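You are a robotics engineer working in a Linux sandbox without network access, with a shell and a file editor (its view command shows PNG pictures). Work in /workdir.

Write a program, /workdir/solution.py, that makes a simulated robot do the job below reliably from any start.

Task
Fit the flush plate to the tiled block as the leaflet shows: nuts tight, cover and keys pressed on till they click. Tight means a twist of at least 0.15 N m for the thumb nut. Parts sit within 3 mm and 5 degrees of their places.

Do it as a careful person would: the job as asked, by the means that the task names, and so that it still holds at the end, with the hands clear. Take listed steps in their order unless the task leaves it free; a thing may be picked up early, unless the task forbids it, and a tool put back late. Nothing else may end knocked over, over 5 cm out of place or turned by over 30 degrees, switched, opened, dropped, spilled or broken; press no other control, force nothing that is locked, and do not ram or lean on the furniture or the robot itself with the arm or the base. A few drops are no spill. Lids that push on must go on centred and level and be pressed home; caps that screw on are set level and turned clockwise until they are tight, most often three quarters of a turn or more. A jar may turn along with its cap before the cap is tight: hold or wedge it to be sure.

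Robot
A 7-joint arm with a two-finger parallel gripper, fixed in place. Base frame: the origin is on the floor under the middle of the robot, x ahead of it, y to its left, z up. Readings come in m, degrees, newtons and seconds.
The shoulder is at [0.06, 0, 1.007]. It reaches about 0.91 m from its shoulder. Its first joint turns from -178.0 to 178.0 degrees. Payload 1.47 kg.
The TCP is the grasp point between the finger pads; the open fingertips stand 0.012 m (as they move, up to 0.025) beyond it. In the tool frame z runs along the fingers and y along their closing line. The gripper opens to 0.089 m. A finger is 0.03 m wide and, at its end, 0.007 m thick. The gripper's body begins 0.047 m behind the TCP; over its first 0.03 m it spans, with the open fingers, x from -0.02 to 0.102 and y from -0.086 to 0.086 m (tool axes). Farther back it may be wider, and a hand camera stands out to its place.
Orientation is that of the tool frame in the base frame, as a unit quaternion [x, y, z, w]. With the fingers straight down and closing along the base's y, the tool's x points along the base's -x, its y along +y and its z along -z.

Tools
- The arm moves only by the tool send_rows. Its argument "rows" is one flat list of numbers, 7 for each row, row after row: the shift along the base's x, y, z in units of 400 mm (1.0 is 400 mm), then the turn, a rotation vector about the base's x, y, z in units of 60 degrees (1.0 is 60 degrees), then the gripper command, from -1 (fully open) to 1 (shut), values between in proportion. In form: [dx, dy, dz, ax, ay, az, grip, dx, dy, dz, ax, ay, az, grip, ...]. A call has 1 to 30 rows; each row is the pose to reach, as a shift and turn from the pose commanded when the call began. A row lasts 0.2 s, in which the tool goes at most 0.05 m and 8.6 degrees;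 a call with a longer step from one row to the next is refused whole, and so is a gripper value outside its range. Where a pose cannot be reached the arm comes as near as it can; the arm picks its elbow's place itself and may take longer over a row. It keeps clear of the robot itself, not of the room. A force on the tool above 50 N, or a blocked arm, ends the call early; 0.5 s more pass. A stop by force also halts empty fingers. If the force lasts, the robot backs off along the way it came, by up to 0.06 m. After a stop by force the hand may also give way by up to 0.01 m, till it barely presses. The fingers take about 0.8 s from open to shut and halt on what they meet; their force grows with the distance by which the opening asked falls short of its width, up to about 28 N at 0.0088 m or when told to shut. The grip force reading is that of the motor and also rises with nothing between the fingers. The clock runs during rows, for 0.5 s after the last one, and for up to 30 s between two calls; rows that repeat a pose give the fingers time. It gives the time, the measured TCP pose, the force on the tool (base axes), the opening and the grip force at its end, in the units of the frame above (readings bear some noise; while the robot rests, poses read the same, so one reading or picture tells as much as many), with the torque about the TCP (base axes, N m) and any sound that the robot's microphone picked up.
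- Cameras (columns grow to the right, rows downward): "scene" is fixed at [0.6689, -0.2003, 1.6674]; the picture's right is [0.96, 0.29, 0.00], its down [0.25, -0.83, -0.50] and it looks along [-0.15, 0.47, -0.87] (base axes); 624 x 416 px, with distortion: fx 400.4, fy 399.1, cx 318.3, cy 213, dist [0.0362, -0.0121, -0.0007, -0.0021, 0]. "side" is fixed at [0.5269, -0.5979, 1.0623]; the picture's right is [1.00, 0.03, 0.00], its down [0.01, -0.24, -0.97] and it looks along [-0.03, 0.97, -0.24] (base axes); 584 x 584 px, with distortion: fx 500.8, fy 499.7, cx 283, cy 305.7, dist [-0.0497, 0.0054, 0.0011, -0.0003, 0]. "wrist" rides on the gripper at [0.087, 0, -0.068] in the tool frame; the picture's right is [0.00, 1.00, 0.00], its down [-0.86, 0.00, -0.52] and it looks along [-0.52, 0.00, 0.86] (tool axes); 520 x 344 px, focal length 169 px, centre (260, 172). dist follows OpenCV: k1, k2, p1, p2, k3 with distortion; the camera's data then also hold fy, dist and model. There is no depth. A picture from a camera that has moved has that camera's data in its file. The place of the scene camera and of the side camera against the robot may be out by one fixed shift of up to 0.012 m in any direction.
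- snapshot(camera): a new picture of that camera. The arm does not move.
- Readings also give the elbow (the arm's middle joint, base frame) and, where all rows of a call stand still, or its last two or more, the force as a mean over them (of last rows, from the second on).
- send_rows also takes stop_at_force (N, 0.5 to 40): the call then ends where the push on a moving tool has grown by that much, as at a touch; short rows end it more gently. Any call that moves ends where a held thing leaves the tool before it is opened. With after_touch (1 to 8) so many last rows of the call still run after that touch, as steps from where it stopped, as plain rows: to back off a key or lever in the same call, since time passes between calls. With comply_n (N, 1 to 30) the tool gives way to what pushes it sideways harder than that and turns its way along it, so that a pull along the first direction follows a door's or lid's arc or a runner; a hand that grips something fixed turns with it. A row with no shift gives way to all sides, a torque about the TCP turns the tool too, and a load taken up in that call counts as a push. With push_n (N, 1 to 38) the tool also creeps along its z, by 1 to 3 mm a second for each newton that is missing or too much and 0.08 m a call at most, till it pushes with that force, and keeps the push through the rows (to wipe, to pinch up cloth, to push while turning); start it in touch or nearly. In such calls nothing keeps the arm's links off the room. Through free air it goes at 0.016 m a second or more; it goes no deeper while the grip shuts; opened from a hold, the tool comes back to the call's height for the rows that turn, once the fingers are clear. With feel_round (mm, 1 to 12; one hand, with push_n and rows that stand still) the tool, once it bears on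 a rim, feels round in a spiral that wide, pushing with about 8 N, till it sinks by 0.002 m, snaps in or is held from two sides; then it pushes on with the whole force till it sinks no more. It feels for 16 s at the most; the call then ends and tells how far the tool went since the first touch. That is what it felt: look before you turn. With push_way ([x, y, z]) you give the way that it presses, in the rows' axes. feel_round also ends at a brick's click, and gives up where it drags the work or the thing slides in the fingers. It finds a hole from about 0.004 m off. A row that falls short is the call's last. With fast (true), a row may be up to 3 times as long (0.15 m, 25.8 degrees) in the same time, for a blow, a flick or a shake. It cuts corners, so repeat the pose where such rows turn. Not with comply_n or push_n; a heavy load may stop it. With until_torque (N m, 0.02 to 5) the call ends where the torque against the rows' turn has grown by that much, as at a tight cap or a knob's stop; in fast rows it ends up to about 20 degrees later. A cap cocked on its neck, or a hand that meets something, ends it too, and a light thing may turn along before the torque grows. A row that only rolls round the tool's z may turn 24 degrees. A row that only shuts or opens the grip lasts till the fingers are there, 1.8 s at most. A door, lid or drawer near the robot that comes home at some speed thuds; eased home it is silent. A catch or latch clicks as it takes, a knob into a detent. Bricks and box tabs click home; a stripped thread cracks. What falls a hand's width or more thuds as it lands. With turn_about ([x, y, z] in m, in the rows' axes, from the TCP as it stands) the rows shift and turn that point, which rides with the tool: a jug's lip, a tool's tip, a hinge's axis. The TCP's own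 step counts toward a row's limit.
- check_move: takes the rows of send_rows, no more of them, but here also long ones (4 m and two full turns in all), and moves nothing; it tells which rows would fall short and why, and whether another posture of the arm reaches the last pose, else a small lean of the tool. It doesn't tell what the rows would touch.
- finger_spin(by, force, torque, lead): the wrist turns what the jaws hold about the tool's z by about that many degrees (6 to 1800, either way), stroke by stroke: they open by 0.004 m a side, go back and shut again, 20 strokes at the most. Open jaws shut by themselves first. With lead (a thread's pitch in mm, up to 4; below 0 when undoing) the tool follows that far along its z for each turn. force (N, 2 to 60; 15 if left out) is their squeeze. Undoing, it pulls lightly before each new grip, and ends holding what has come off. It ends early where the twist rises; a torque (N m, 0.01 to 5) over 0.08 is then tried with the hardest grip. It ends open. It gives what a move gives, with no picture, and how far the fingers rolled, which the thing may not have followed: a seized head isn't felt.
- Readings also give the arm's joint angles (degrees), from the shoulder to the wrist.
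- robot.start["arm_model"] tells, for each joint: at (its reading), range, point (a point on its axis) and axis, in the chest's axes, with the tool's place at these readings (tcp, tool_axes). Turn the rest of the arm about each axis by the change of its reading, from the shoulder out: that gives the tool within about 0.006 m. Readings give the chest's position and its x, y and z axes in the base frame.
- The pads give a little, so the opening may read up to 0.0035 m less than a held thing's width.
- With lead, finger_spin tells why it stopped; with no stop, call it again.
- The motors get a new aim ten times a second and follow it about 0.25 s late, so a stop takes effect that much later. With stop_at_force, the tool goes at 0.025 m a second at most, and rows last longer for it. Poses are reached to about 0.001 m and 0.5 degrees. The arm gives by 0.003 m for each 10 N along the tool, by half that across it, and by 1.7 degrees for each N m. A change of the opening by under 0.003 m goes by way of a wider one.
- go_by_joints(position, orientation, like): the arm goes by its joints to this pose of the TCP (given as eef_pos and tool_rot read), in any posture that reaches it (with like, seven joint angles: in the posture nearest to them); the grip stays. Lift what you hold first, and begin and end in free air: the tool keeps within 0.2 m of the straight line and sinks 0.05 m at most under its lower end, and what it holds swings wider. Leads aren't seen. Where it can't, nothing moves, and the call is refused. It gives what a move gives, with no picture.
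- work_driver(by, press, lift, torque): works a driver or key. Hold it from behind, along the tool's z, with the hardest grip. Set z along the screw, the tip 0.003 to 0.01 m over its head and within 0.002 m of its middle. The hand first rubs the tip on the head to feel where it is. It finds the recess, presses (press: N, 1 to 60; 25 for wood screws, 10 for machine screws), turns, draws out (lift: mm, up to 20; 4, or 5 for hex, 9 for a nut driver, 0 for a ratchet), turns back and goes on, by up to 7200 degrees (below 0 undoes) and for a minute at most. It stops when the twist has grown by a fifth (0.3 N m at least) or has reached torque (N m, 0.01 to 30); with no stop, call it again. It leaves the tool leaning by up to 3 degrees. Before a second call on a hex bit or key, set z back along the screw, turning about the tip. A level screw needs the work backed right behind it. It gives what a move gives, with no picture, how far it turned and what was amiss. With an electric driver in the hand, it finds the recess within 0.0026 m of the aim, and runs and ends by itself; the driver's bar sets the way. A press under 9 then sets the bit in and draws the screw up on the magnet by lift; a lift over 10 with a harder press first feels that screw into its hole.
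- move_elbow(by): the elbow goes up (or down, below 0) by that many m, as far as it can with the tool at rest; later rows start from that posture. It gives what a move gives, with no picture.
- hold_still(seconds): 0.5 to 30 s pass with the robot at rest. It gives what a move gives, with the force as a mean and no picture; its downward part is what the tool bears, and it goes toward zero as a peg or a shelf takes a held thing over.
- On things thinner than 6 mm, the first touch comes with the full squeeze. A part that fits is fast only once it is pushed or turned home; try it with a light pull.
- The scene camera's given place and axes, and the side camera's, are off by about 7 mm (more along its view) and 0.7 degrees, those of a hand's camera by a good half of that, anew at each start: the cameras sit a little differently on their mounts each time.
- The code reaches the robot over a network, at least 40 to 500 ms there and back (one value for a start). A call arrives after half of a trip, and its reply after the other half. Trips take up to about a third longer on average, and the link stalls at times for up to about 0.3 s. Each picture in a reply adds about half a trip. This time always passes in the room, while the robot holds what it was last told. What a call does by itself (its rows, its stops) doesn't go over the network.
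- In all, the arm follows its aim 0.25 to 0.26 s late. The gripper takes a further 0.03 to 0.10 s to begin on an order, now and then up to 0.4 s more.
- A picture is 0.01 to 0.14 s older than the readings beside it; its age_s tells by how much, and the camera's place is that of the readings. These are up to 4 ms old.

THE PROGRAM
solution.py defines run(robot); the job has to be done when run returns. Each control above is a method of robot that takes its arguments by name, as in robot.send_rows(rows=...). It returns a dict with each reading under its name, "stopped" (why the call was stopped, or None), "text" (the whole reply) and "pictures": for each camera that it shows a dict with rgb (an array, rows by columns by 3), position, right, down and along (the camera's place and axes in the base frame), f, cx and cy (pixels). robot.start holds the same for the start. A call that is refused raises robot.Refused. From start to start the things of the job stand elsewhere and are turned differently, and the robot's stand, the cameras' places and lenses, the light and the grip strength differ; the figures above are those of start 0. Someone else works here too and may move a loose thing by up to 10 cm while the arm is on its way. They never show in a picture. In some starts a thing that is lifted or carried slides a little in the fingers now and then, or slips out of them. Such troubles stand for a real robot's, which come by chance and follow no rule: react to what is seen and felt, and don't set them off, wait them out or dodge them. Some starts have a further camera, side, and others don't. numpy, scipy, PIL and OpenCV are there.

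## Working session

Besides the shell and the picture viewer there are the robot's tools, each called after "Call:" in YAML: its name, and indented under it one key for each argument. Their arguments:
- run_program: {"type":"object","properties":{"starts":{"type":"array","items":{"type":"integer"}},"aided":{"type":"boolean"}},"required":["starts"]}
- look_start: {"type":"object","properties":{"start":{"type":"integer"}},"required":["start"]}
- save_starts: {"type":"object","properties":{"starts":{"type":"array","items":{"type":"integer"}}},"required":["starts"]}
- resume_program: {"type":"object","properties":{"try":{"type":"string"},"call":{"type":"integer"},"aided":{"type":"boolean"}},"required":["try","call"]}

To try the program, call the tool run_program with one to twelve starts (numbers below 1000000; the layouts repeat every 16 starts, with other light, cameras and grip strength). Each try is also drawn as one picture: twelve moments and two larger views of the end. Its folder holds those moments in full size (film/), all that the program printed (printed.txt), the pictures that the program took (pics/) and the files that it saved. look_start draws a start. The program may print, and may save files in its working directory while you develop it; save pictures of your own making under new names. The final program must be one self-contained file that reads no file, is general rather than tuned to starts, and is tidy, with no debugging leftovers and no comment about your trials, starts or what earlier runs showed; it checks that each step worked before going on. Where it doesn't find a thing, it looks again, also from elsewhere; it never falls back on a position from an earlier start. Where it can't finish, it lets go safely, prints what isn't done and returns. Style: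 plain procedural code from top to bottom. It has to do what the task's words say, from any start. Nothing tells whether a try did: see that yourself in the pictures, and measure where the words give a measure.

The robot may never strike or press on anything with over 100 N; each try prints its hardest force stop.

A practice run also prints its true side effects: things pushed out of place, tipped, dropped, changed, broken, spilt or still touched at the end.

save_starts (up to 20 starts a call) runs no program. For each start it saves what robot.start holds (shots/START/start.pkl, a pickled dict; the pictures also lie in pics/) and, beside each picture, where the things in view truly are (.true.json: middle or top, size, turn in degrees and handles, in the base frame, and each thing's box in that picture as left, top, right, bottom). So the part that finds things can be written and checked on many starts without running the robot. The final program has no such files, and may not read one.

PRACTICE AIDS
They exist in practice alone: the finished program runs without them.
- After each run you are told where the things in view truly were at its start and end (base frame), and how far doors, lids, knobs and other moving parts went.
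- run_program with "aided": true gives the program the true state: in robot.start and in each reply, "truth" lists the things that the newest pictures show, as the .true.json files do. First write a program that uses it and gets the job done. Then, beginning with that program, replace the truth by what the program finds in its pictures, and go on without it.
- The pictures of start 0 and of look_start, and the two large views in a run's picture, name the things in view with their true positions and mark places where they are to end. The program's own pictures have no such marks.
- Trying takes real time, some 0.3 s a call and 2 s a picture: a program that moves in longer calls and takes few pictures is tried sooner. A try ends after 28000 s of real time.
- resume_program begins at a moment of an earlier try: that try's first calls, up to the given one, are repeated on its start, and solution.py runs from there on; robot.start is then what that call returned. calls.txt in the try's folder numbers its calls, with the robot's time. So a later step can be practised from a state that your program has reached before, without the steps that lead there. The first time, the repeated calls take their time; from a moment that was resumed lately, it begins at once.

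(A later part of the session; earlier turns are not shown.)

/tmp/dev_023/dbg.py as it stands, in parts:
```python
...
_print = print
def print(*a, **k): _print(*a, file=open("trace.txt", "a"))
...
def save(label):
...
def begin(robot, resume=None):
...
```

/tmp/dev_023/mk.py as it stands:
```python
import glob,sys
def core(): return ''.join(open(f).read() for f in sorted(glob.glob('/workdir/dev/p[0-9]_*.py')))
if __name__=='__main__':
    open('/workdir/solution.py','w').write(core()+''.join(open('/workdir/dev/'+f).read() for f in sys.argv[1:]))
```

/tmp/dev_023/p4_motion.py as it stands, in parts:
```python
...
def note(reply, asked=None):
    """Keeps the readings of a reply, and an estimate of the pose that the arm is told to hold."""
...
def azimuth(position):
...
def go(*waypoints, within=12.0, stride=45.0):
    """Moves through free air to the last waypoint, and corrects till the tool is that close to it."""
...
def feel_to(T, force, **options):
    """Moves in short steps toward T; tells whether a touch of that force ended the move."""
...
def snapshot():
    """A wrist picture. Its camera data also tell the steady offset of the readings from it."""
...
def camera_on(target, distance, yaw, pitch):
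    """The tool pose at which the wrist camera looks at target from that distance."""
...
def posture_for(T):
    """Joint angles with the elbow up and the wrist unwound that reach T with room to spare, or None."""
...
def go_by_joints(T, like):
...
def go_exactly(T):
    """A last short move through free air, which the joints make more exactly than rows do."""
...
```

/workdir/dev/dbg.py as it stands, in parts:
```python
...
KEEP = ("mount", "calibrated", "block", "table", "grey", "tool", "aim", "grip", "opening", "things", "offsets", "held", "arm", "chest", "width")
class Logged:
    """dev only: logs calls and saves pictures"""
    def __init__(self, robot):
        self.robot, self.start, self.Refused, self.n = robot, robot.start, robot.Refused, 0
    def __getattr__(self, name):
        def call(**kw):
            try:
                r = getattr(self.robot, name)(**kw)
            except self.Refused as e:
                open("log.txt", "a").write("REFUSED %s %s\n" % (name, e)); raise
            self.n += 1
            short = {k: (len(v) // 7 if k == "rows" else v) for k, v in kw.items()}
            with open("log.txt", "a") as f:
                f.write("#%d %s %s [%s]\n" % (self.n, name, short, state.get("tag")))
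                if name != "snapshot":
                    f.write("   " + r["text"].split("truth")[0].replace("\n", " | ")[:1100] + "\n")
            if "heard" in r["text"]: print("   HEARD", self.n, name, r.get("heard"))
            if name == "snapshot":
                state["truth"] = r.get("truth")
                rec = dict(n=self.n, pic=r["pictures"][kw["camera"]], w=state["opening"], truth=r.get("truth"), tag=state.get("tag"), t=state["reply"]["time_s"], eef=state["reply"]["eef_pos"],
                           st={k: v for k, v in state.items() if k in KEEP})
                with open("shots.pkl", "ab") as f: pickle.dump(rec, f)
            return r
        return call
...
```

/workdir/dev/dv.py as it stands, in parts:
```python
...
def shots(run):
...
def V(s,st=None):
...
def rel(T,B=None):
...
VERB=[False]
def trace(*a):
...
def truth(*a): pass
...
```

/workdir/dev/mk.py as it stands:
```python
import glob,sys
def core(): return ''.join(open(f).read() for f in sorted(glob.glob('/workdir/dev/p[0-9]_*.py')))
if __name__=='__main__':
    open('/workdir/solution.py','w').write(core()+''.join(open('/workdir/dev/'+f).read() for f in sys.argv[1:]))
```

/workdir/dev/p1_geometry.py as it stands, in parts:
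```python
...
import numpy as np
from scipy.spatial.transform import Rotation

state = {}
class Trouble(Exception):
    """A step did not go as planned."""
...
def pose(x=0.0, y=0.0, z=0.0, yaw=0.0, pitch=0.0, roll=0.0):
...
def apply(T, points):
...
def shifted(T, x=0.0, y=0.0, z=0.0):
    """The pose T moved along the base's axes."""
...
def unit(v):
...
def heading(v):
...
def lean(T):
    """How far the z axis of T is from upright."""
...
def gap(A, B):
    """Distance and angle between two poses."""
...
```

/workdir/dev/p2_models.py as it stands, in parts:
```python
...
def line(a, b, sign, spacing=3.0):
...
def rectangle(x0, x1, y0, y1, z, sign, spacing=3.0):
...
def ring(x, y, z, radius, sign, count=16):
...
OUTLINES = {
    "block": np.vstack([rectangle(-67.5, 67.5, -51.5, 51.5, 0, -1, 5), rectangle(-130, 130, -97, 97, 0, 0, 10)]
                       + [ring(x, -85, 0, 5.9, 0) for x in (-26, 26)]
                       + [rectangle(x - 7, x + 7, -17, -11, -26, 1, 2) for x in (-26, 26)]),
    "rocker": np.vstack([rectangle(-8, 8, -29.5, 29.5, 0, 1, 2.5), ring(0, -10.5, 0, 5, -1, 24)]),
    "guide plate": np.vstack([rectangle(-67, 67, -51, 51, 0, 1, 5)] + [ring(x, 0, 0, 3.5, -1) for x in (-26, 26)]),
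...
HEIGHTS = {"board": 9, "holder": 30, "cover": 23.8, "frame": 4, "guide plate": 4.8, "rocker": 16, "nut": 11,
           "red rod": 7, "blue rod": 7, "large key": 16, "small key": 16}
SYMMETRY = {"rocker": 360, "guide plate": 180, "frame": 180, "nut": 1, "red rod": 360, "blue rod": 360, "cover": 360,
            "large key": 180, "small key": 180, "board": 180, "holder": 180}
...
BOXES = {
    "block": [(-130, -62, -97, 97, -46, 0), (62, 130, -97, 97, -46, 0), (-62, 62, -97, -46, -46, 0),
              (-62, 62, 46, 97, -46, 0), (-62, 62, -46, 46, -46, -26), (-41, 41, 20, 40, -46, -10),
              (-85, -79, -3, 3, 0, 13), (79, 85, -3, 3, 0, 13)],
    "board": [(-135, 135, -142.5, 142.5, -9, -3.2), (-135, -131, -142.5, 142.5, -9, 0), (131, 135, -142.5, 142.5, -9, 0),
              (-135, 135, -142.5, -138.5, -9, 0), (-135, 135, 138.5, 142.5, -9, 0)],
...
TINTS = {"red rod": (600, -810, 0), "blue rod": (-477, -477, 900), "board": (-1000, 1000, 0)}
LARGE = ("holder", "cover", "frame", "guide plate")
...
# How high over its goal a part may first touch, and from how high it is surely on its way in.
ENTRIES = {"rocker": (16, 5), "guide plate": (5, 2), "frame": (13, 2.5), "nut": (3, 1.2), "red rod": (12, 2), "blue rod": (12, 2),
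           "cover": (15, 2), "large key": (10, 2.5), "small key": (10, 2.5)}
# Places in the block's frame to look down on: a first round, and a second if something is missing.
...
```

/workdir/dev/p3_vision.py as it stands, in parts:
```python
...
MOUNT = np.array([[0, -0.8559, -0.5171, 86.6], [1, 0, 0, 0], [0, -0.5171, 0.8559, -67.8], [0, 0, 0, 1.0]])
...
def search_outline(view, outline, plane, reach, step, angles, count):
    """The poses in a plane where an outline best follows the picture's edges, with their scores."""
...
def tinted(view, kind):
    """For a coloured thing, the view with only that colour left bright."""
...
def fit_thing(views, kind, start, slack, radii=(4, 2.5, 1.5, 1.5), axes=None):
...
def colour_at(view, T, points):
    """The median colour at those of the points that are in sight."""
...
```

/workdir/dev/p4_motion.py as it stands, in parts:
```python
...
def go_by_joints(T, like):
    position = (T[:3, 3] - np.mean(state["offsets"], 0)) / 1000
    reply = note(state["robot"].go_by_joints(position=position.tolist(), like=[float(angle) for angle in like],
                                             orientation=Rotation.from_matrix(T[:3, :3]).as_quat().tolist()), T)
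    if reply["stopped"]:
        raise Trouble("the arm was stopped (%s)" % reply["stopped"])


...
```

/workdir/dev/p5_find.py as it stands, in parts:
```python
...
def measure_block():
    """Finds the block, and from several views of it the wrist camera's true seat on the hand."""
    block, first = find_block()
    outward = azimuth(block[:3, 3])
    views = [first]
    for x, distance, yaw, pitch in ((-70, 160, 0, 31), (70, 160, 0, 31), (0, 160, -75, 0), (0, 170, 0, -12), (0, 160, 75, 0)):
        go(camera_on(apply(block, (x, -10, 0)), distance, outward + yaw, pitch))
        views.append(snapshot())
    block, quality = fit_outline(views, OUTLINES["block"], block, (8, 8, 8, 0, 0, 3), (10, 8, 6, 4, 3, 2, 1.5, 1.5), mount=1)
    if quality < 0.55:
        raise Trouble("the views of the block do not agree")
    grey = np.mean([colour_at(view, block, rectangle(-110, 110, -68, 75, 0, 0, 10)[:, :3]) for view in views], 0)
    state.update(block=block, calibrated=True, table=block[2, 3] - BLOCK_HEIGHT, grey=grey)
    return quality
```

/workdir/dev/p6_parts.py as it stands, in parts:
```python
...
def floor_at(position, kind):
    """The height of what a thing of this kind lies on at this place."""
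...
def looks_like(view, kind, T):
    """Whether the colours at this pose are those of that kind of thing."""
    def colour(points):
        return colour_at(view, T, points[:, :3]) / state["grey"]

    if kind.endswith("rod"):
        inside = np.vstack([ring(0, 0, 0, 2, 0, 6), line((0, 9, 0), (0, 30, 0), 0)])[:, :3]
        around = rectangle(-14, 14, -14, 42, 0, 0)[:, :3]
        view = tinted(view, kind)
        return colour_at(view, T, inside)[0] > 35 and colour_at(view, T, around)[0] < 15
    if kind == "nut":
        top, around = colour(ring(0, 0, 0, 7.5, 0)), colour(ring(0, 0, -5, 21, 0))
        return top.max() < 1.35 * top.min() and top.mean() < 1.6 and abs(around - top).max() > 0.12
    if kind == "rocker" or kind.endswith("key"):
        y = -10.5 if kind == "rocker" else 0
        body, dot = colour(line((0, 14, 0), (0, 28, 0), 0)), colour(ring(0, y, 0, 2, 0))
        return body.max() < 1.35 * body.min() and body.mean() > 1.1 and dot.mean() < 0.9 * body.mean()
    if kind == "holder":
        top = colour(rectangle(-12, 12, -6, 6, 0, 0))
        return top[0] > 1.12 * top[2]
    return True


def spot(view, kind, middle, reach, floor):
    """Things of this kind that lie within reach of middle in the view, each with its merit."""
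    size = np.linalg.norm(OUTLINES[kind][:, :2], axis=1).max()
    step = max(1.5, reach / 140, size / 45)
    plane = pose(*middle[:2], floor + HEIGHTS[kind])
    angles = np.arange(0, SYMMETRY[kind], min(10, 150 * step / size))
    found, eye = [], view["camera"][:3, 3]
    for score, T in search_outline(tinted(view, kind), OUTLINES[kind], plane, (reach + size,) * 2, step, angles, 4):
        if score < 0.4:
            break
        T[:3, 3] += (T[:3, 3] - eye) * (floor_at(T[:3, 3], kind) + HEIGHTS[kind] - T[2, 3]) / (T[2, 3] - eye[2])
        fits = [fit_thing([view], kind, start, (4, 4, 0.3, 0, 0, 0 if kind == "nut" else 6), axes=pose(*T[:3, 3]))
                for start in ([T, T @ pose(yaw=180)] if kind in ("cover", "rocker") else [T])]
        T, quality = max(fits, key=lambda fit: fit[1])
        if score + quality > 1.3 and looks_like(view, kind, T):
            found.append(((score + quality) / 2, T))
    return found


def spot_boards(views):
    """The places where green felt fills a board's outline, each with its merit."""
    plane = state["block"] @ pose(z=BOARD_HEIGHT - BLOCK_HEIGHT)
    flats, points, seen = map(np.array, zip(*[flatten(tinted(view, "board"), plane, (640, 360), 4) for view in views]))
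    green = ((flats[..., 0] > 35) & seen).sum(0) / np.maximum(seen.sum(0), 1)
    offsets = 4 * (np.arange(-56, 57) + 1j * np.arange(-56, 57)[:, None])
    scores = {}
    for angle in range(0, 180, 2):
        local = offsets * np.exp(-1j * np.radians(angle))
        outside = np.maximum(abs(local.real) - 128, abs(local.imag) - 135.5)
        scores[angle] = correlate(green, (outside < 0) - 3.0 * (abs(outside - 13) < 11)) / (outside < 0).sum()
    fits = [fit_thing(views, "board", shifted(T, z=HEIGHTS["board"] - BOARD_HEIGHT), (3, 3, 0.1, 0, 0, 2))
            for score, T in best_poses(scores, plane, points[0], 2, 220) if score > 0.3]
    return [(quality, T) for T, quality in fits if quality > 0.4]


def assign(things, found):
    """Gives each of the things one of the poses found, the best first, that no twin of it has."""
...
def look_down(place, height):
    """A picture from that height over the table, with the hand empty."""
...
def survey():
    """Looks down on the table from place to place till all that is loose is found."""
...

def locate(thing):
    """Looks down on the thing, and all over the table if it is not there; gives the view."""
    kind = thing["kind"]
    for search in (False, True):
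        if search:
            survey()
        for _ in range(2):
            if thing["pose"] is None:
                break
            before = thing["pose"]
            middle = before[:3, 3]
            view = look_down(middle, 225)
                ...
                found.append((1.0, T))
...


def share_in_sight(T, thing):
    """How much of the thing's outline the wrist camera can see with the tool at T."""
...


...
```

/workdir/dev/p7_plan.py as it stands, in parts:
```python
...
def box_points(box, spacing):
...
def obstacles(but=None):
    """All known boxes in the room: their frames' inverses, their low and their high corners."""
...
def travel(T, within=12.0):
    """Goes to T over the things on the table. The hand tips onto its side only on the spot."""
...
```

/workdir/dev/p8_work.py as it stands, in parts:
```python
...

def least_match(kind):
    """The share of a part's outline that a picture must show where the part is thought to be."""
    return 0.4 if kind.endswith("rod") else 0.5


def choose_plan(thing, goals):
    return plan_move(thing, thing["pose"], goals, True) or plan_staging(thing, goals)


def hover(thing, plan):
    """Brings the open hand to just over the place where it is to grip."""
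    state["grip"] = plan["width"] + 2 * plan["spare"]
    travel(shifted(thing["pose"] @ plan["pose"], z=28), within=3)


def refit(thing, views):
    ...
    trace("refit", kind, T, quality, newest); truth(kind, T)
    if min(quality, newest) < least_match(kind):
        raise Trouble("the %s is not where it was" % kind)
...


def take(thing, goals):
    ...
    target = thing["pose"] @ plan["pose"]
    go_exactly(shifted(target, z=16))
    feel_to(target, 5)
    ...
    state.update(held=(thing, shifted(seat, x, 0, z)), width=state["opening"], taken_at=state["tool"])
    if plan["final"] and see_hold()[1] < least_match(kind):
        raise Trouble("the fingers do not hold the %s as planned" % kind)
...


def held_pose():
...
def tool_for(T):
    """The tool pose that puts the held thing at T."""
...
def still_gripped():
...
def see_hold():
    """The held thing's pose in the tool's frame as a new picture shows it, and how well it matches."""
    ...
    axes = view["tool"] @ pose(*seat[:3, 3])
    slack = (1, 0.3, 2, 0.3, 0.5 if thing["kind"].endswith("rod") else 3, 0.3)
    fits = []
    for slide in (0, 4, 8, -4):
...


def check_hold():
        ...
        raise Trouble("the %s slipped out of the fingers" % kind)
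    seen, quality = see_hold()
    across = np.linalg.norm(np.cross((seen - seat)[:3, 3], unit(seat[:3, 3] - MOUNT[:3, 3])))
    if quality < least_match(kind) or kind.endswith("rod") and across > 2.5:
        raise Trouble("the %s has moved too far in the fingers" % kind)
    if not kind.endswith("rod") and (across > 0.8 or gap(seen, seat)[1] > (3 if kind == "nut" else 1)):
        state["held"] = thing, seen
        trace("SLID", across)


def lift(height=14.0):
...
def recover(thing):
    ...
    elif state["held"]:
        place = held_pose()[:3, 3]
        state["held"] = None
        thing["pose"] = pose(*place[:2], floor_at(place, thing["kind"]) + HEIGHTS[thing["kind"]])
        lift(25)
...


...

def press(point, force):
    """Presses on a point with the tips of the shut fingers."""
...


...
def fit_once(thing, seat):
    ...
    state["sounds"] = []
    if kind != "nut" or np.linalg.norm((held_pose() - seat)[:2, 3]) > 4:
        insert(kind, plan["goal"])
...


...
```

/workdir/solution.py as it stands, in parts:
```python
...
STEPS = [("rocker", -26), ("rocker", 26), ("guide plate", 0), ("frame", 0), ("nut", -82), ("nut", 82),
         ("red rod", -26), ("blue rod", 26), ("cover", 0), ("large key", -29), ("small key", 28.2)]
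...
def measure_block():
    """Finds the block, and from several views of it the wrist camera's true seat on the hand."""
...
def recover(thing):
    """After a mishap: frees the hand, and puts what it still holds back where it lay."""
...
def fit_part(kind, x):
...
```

View /tmp/a.png

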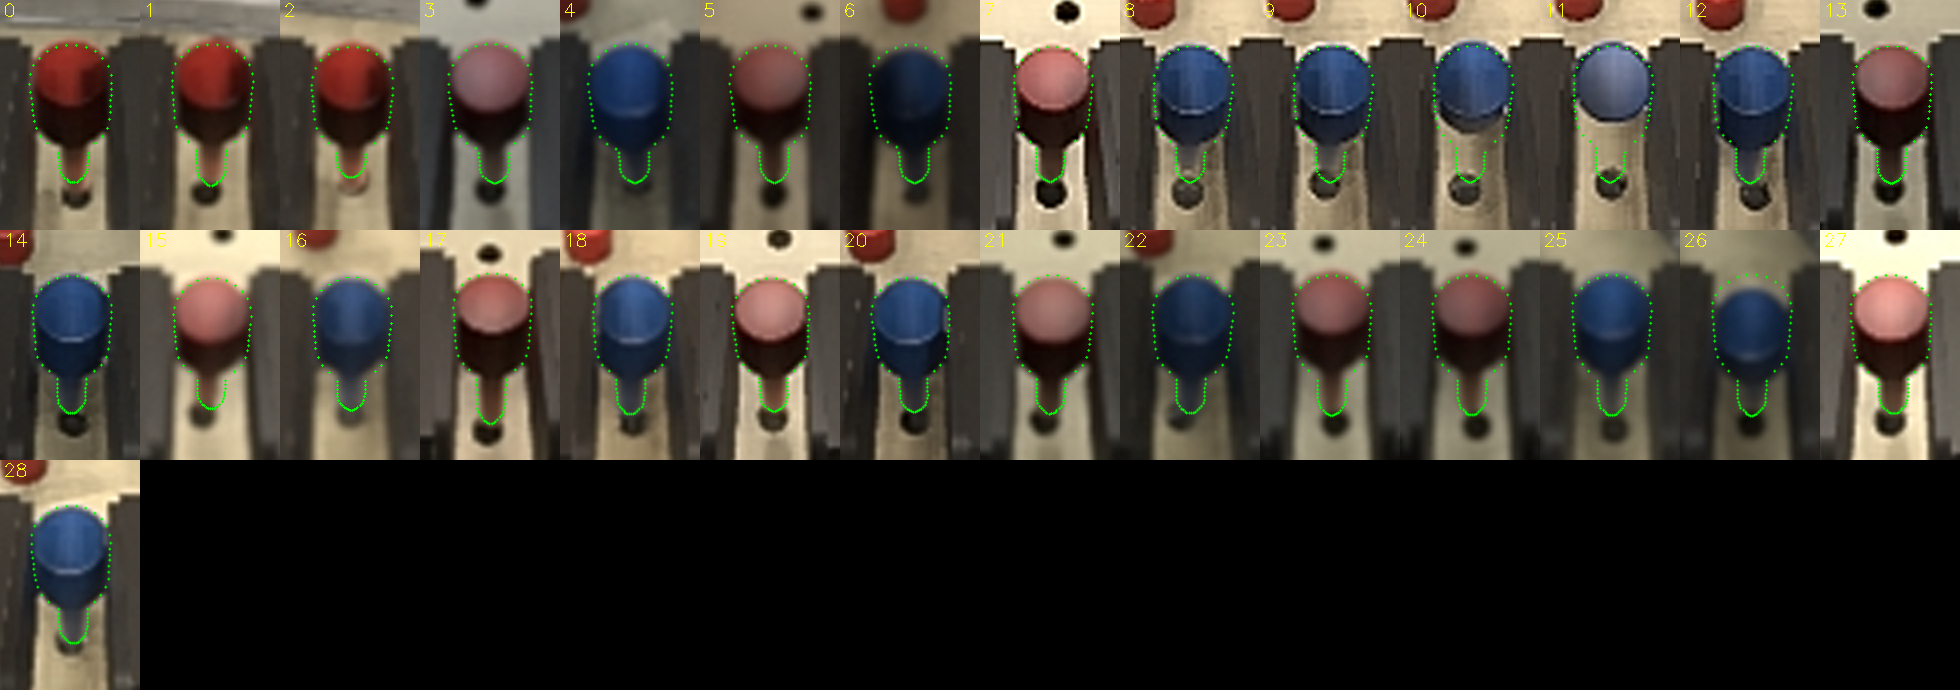

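```bash
cd /workdir/dev; python3 - <<'EOF'
def sub(f,a,b):
    s=open(f).read(); assert s.count(a)==1,(f,a,s.count(a)); open(f,'w').write(s.replace(a,b))
sub('p1_geometry.py','from scipy.spatial','from scipy.optimize import linprog\nfrom scipy.spatial')

# ---- go_by_joints falls back on rows
sub('p4_motion.py','''    position = (T[:3, 3] - np.mean(state["offsets"], 0)) / 1000
    reply = note(state["robot"].go_by_joints(position=position.tolist(), like=[float(angle) for angle in like],
                                             orientation=Rotation.from_matrix(T[:3, :3]).as_quat().tolist()), T)
''','''    """Goes to T in a posture like the given one; by rows, with the elbow raised, if that is refused."""
    position = (T[:3, 3] - np.mean(state["offsets"], 0)) / 1000
    try:
        reply = note(state["robot"].go_by_joints(position=position.tolist(), like=[float(angle) for angle in like],
                                                 orientation=Rotation.from_matrix(T[:3, :3]).as_quat().tolist()), T)
    except state["robot"].Refused:
        trace("BY ROWS")
        if abs(like[2] - state["reply"]["joint angles"][2]) > 20:
            note(state["robot"].move_elbow(by=0.2))
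        return go(T, within=1.5)
''')
sub('p5_find.py','((-70, 160, 0, 31), (70, 160, 0, 31),','((-70, 160, 0, 18), (70, 160, 0, 18),')

# ---- dropped things
sub('p6_parts.py','''def spot(view, kind, middle, reach, floor):
    """Things of this kind that lie within reach of middle in the view, each with its merit."""
    size = np.linalg.norm(OUTLINES[kind][:, :2], axis=1).max()
    step = max(1.5, reach / 140, size / 45)
    plane = pose(*middle[:2], floor + HEIGHTS[kind])
    angles = np.arange(0, SYMMETRY[kind], min(10, 150 * step / size))
    found, eye = [], view["camera"][:3, 3]
    for score, T in search_outline(tinted(view, kind), OUTLINES[kind], plane, (reach + size,) * 2, step, angles, 4):
''','''def search_kind(view, kind, plane, reach, turn, count):
    """Searches for a kind of thing within reach of a plane's origin and up to that turn either way."""
    size = np.linalg.norm(OUTLINES[kind][:, :2], axis=1).max()
    step = max(1.5, reach / 140, size / 45)
    angles = np.arange(-turn, turn, min(10, 150 * step / size))
    return search_outline(view, OUTLINES[kind], plane, (reach + size,) * 2, step, angles, count)


def spot(view, kind, middle, reach, floor):
    """Things of this kind that lie flat within reach of middle in the view, each with its merit."""
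    found, eye = [], view["camera"][:3, 3]
    for score, T in search_kind(tinted(view, kind), kind, pose(*middle[:2], floor + HEIGHTS[kind]), reach, SYMMETRY[kind] / 2, 4):
''')
sub('p6_parts.py','''def spot_boards(''','''def resting(kind, T, boxes):
    """The pose in which a thing comes to rest on the boxes if it is let down at the level pose T."""
    under = np.vstack([box_points((x0 + 2, x1 - 2, y0 + 2, y1 - 2, z0, z0), 5) for x0, x1, y0, y1, z0, _ in BOXES[kind]])
    frames, low, high = boxes
    foot = np.einsum("bij,nj->nbi", frames[:, :3, :2], apply(T, under)[:, :2]) + frames[:, :3, 3]
    ends = (np.array([low, high])[:, None] - foot) / (frames[:, :3, 2] + 1e-9)
    bottom, top = ends.min(0).max(2), ends.max(0).min(2)
    needed = np.where(bottom < top, top, 0).max(1) - under[:, 2]
    z, *slopes = linprog([1, 0, 0], -np.c_[np.ones(len(under)), under[:, :2]], -needed, bounds=[(0, None)] + [(-0.6, 0.6)] * 2).x
    return pose(*T[:2, 3], z, heading(T[:, 0]), *(np.degrees(np.arctan(slopes)) * (-1, 1)))


def spot_fallen(views, thing, middle):
    """Like spot, for a thing that may have come down on others, and may lie aslant."""
    kind, boxes, view = thing["kind"], obstacles(thing), tinted(views[0], thing["kind"])
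    spacing, guesses, levels = 25 if kind in LARGE else 15, [], set()
    for x, y, yaw in itertools.product(range(-100, 101, spacing), range(-100, 101, spacing), range(0, SYMMETRY[kind], 30)):
        T = resting(kind, pose(middle[0] + x, middle[1] + y, 0, yaw), boxes)
        if T[2, 3] < state["table"] + 100:
            if lean(T) < 5:
                levels.add(6 * round(T[2, 3] / 6))
            else:
                guesses += search_kind(view, kind, T, spacing / 2 + 5, min(16, SYMMETRY[kind] / 2), 1)
    for level in levels:
        guesses += search_kind(view, kind, pose(*middle[:2], level), 130, SYMMETRY[kind] / 2, 2)
    found = []
    for score, T in sorted(guesses, key=lambda guess: -guess[0])[:24]:
        T, quality = fit_thing(views, kind, T, (4, 4, 6, 6, 0 if kind.endswith("rod") else 6, 4), (6, 4, 3, 2, 1.5, 1.5))
        trace("fallen?", T, score, quality)
        if quality > 0.6 and looks_like(views[0], kind, T):
            found.append((quality, T))
    return found


def spot_boards(''')
s=open('p6_parts.py').read()
i=s.index('def locate(thing):'); j=s.index('def share_in_sight')
s=s[:i]+'''def find_near(thing):
    """Looks down on where the thing should be and follows it if it is off; gives the view, or None."""
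    kind = thing["kind"]
    for _ in range(3):
        before = thing["pose"]
        if before is None:
            return None
        middle = before[:3, 3]
        view = look_down(middle, 225)
        found = spot(view, kind, middle, 130, floor_at(middle, kind))
        T, quality = fit_thing([view], kind, before, (1, 1, 0.3, 0.3, 0.3, 1), (2, 1.5, 1.5))
        if quality > 0.65 and looks_like(view, kind, T):
            found.append((quality + 0.1, T))
        assign([thing], [(merit - gap(T, before)[0] / 400, T) for merit, T in found])
        trace("locate", kind, thing["pose"], len(found), quality)
        if thing["pose"] is not None and gap(thing["pose"], before)[0] < 40:
            return view
    return None


def find_fallen(thing, place):
    """Looks at a place from above and aslant for the thing, however it lies; gives a view, or None."""
    views = [look_down(place, 270)]
    T = camera_on(np.r_[place[:2], state["table"] + 25], 260, azimuth(place) + 50, 0)
    if posture_for(T) is not None:
        travel(T)
    views.append(snapshot())
    assign([thing], spot_fallen(views, thing, place))
    trace("fallen", thing["pose"]); truth(thing["kind"])
    return find_near(thing)


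def locate(thing):
    """Finds the thing: where it should be, else along the way that it was carried, else anywhere."""
    places = [T[:3, 3] for T in (thing["pose"],) if T is not None] + thing.pop("way", [])
    view = find_near(thing)
    for place in places:
        view = view or find_fallen(thing, place)
    if view is None:
        survey()
        view = find_near(thing) or find_fallen(thing, state["block"][:3, 3])
    if view is None:
        raise Trouble("the %s was not found" % thing["kind"])
    return view


'''+s[j:]
open('p6_parts.py','w').write(s)

s=open('p8_work.py').read()
i=s.index('def least_match'); j=s.index('def choose_plan')
s=s[:i]+'''def least_match(kind):
    """The share of a part's outline that a picture must show where the part is thought to be."""
    return 0.55 if kind in LARGE else 0.4


'''+s[j:]
open('p8_work.py','w').write(s)
sub('p8_work.py','''def hover(thing, plan):''','''def drawn_back(T, distance):
    """The tool pose that far above T, in a direction along the pads."""
    return shifted(T, *(distance * unit((0, 0, 1) - T[:3, 1] * T[2, 1])))


def hover(thing, plan):''')
sub('p8_work.py','travel(shifted(thing["pose"] @ plan["pose"], z=28), within=3)','travel(drawn_back(thing["pose"] @ plan["pose"], 28), within=3)')
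sub('p8_work.py','go_exactly(shifted(target, z=16))','go_exactly(drawn_back(target, 16))')
sub('p8_work.py','''    if min(quality, newest) < least_match(kind):''','''    if min(quality, newest) < least_match(kind) or kind in TINTS and not looks_like(views[-1], kind, T):''')
sub('p8_work.py','''    if plan["final"] and see_hold()[1] < least_match(kind):''','''    if plan["final"] and not kind.endswith("rod") and see_hold()[1] < least_match(kind):''')
sub('p8_work.py','''    slack = (1, 0.3, 2, 0.3, 0.5 if thing["kind"].endswith("rod") else 3, 0.3)
''','''    slack = (1, 0.3, 2, 0.3, 3, 0.3)
''')
sub('p8_work.py','''    seen, quality = see_hold()
    across = np.linalg.norm(np.cross((seen - seat)[:3, 3], unit(seat[:3, 3] - MOUNT[:3, 3])))
    if quality < least_match(kind) or kind.endswith("rod") and across > 2.5:
        raise Trouble("the %s has moved too far in the fingers" % kind)
    if not kind.endswith("rod") and (across > 0.8 or gap(seen, seat)[1] > (3 if kind == "nut" else 1)):
''','''    seen, quality = see_hold()
    if quality < least_match(kind):
        raise Trouble("the %s has moved too far in the fingers" % kind)
    across = np.linalg.norm(np.cross((seen - seat)[:3, 3], unit(seat[:3, 3] - MOUNT[:3, 3])))
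    if across > 0.8 or gap(seen, seat)[1] > (1 if kind in LARGE else 3):
''')
sub('p8_work.py','''        place = held_pose()[:3, 3]
        state["held"] = None
''','''        place, start = held_pose()[:3, 3], thing["pose"][:3, 3]
        state["held"] = None
        thing["way"] = list(np.linspace(start, place, int(np.linalg.norm(place - start) / 150) + 1, endpoint=False))
''')
sub('p8_work.py','''    if kind.endswith("rod"):
        entry = state["block"][2, 3] + 35 - goal[2, 3]
    lift()''','''    lift()''')
sub('p8_work.py','''def press(point''','''def insert_rod(goal):
    """Lowers the held rod into its hole; where the tip lands beside the hole, it probes close by."""
    over = shifted(goal, z=state["block"][2, 3] + 41 - goal[2, 3])
    lift()
    travel(tool_for(shifted(over, z=6)), within=3)
    for along, across in ((0, 0), (2.5, 0), (-2.5, 0), (0, 2), (0, -2), (5, 0), (-5, 0)):
        aside = along * goal[:3, 2] + across * goal[:3, 0]
        go_exactly(tool_for(shifted(over, *aside)))
        feel_to(tool_for(shifted(goal, *aside + (0, 0, -1.5))), 3)
        trace("lowered", held_pose(), along, across)
        if not still_gripped():
            raise Trouble("the rod slipped out of the fingers")
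        if held_pose()[2, 3] - state["block"][2, 3] < 33 or held_pose()[2, 3] < goal[2, 3] + 1:
            if along or across:
                feel_to(tool_for(shifted(goal, *aside / 2)), 3)
            return
    raise Trouble("the rod does not go into its hole")


def press(point''')
sub('p8_work.py','''    if kind != "nut" or np.linalg.norm((held_pose() - seat)[:2, 3]) > 4:''','''    if kind.endswith("rod"):
        insert_rod(plan["goal"])
    elif kind != "nut" or np.linalg.norm((held_pose() - seat)[:2, 3]) > 4:''')
sub('p2_models.py','''"nut": (3, 1.2), "red rod": (12, 2), "blue rod": (12, 2),
           "cover": (15, 2), "large key": (10, 2.5), "small key": (10, 2.5)}''','''"nut": (3, 1.2), "cover": (15, 2),
           "large key": (10, 2.5), "small key": (10, 2.5)}''')

sub('dbg.py','''            try:
                r = getattr(self.robot, name)(**kw)
''','''            try:
                if name == "send_rows" and state.get("inject") and state["held"] and len(kw["rows"]) > 41 and "stop_at_force" not in kw:
                    rows = np.array(kw["rows"]).reshape(-1, 7); state["inject"] -= 1
                    k = RNG.integers(1, len(rows)); rows = rows[:k + 3]; rows[k:, 6] = max(-1, 1 - 2 * (state["opening"] + 7) / 89)
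                    self.robot.send_rows(rows=rows.ravel().tolist()); self.n += 1
                    r = dict(self.robot.send_rows(rows=[0, 0, 0, 0, 0, 0, 1.0]), stopped="INJECTED drop at row %d of %d" % (k, len(kw["rows"]) // 7))
                else:
                    r = getattr(self.robot, name)(**kw)
''')
sub('dbg.py','class Logged:','RNG = np.random.default_rng()\nclass Logged:')
EOF
cat > t26.py <<'EOF'
from dv import *
n=0
for run in sys.argv[1:]:
  S=shots(run); tr=open(f'/workdir/runs/{run}/trace.txt').read()
  for m in re.finditer(r'#(\d+) \d+s refit (\w+ rod) (\[.*?\]) (\[.*?\]) ([\d.]+) ([\d.]+)',tr):
    s=[s for s in S if s['n']==int(m.group(1))][0]; v=V(s); T=state['block']@pose(*eval(m.group(3)),*eval(m.group(4))); k=m.group(2)
    inside = np.vstack([ring(0, 0, 0, 2, 0, 6), line((0, 9, 0), (0, 30, 0), 0)])[:, :3]; around = rectangle(-14, 14, -14, 42, 0, 0)[:, :3]
    a,b=colour_at(tinted(v,k),T,inside)[0],colour_at(tinted(v,k),T,around)[0]; n+=1
    if not (a>50 and b<8): print(run,s['n'],k,m.group(6),'%.0f %.0f'%(a,b))
print(n)
EOF
python3 t26.py $(cd ../runs; ls -d 024_*)
cat > t27.py <<'EOF'
from dv import *
VERB[0]=True
S=shots(sys.argv[1]); views=[V(s) for s in S if s['n'] in map(int,sys.argv[3:])]
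th=[t for t in state['things'] if t['kind']==sys.argv[2] and not t['settled']][0]
t0=time.time(); F=spot_fallen(views,th,views[0]['camera'][:3,3]); print(time.time()-t0,[(round(q,2),rel(T)) for q,T in F[:2]])
EOF
python3 t27.py 024_start45 "guide plate" 81 112 | tail -8
```

```text
024_start35 151 red rod 0.4 1 1
024_start46 164 red rod 0.13 1 1
024_start47 156 red rod 0.0 1 1
74
    fallen? ([1.8, -0.1, 1.1], [-179.6, 1.9, -0.0]) 0.56 1.0
    fallen? ([1.8, -0.1, 1.1], [-179.6, 2.0, -0.1]) 0.56 1.0
    fallen? ([1.8, -0.1, 1.1], [-179.6, 1.9, -0.2]) 0.56 1.0
    fallen? ([52.7, -1.2, 12.3], [176.8, 10.7, 5.9]) 0.55 0.47
    fallen? ([1.8, -0.1, 1.2], [0.4, -2.0, 0.1]) 0.55 1.0
    fallen? ([-48.7, -2.2, 11.1], [-175.6, -18.1, 4.2]) 0.53 0.57
    fallen? ([52.8, 0.1, 3.8], [-179.5, 23.9, -2.0]) 0.49 0.49
12.761202096939087 [(np.float64(1.0), ([1.8, -0.1, 1.1], [-179.6, 2.0, 0.0])), (np.float64(1.0), ([1.8, -0.1, 1.1], [0.4, -1.9, 0.1]))]
```

```bash
cd /workdir/dev
cat > x7.py <<'EOF'
def run(robot):
    begin(robot)
    out = []
    try:
        trace("block q", measure_block())
        survey()
        for step, (kind, x) in enumerate(STEPS):
            state.update(step=step, tag=kind); save("step%d" % step)
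            if step == 4: continue
            state["inject"] = int(RNG.random() < 0.7); trace("STEP", step, kind, state["inject"])
            try:
                fit_part(kind, x)
            except (Trouble, RuntimeError) as e:
                trace("STEPFAIL", step, str(e)); out.append(step); state["inject"] = 0
                if state["held"]: recover(state["held"][0])
                if kind in LARGE: break
                for t in state["things"]:
                    if t["kind"] == kind and not t["settled"] and t["pose"] is None: t.update(settled=True, pose=state["block"] @ pose(0, 300, -80))
        look_down(state["block"][:3, 3], 260); trace("END"); truth()
    except Exception:
        print(traceback.format_exc()[-900:]); _print("CRASH", state.get("step"), traceback.format_exc()[-100:])
    _print("failed steps", out)
EOF
python3 mk.py dbg.py x7.py; python3 -m pyflakes ../solution.py 2>&1 | head
```

```text
python3.13: No module named pyflakes
```

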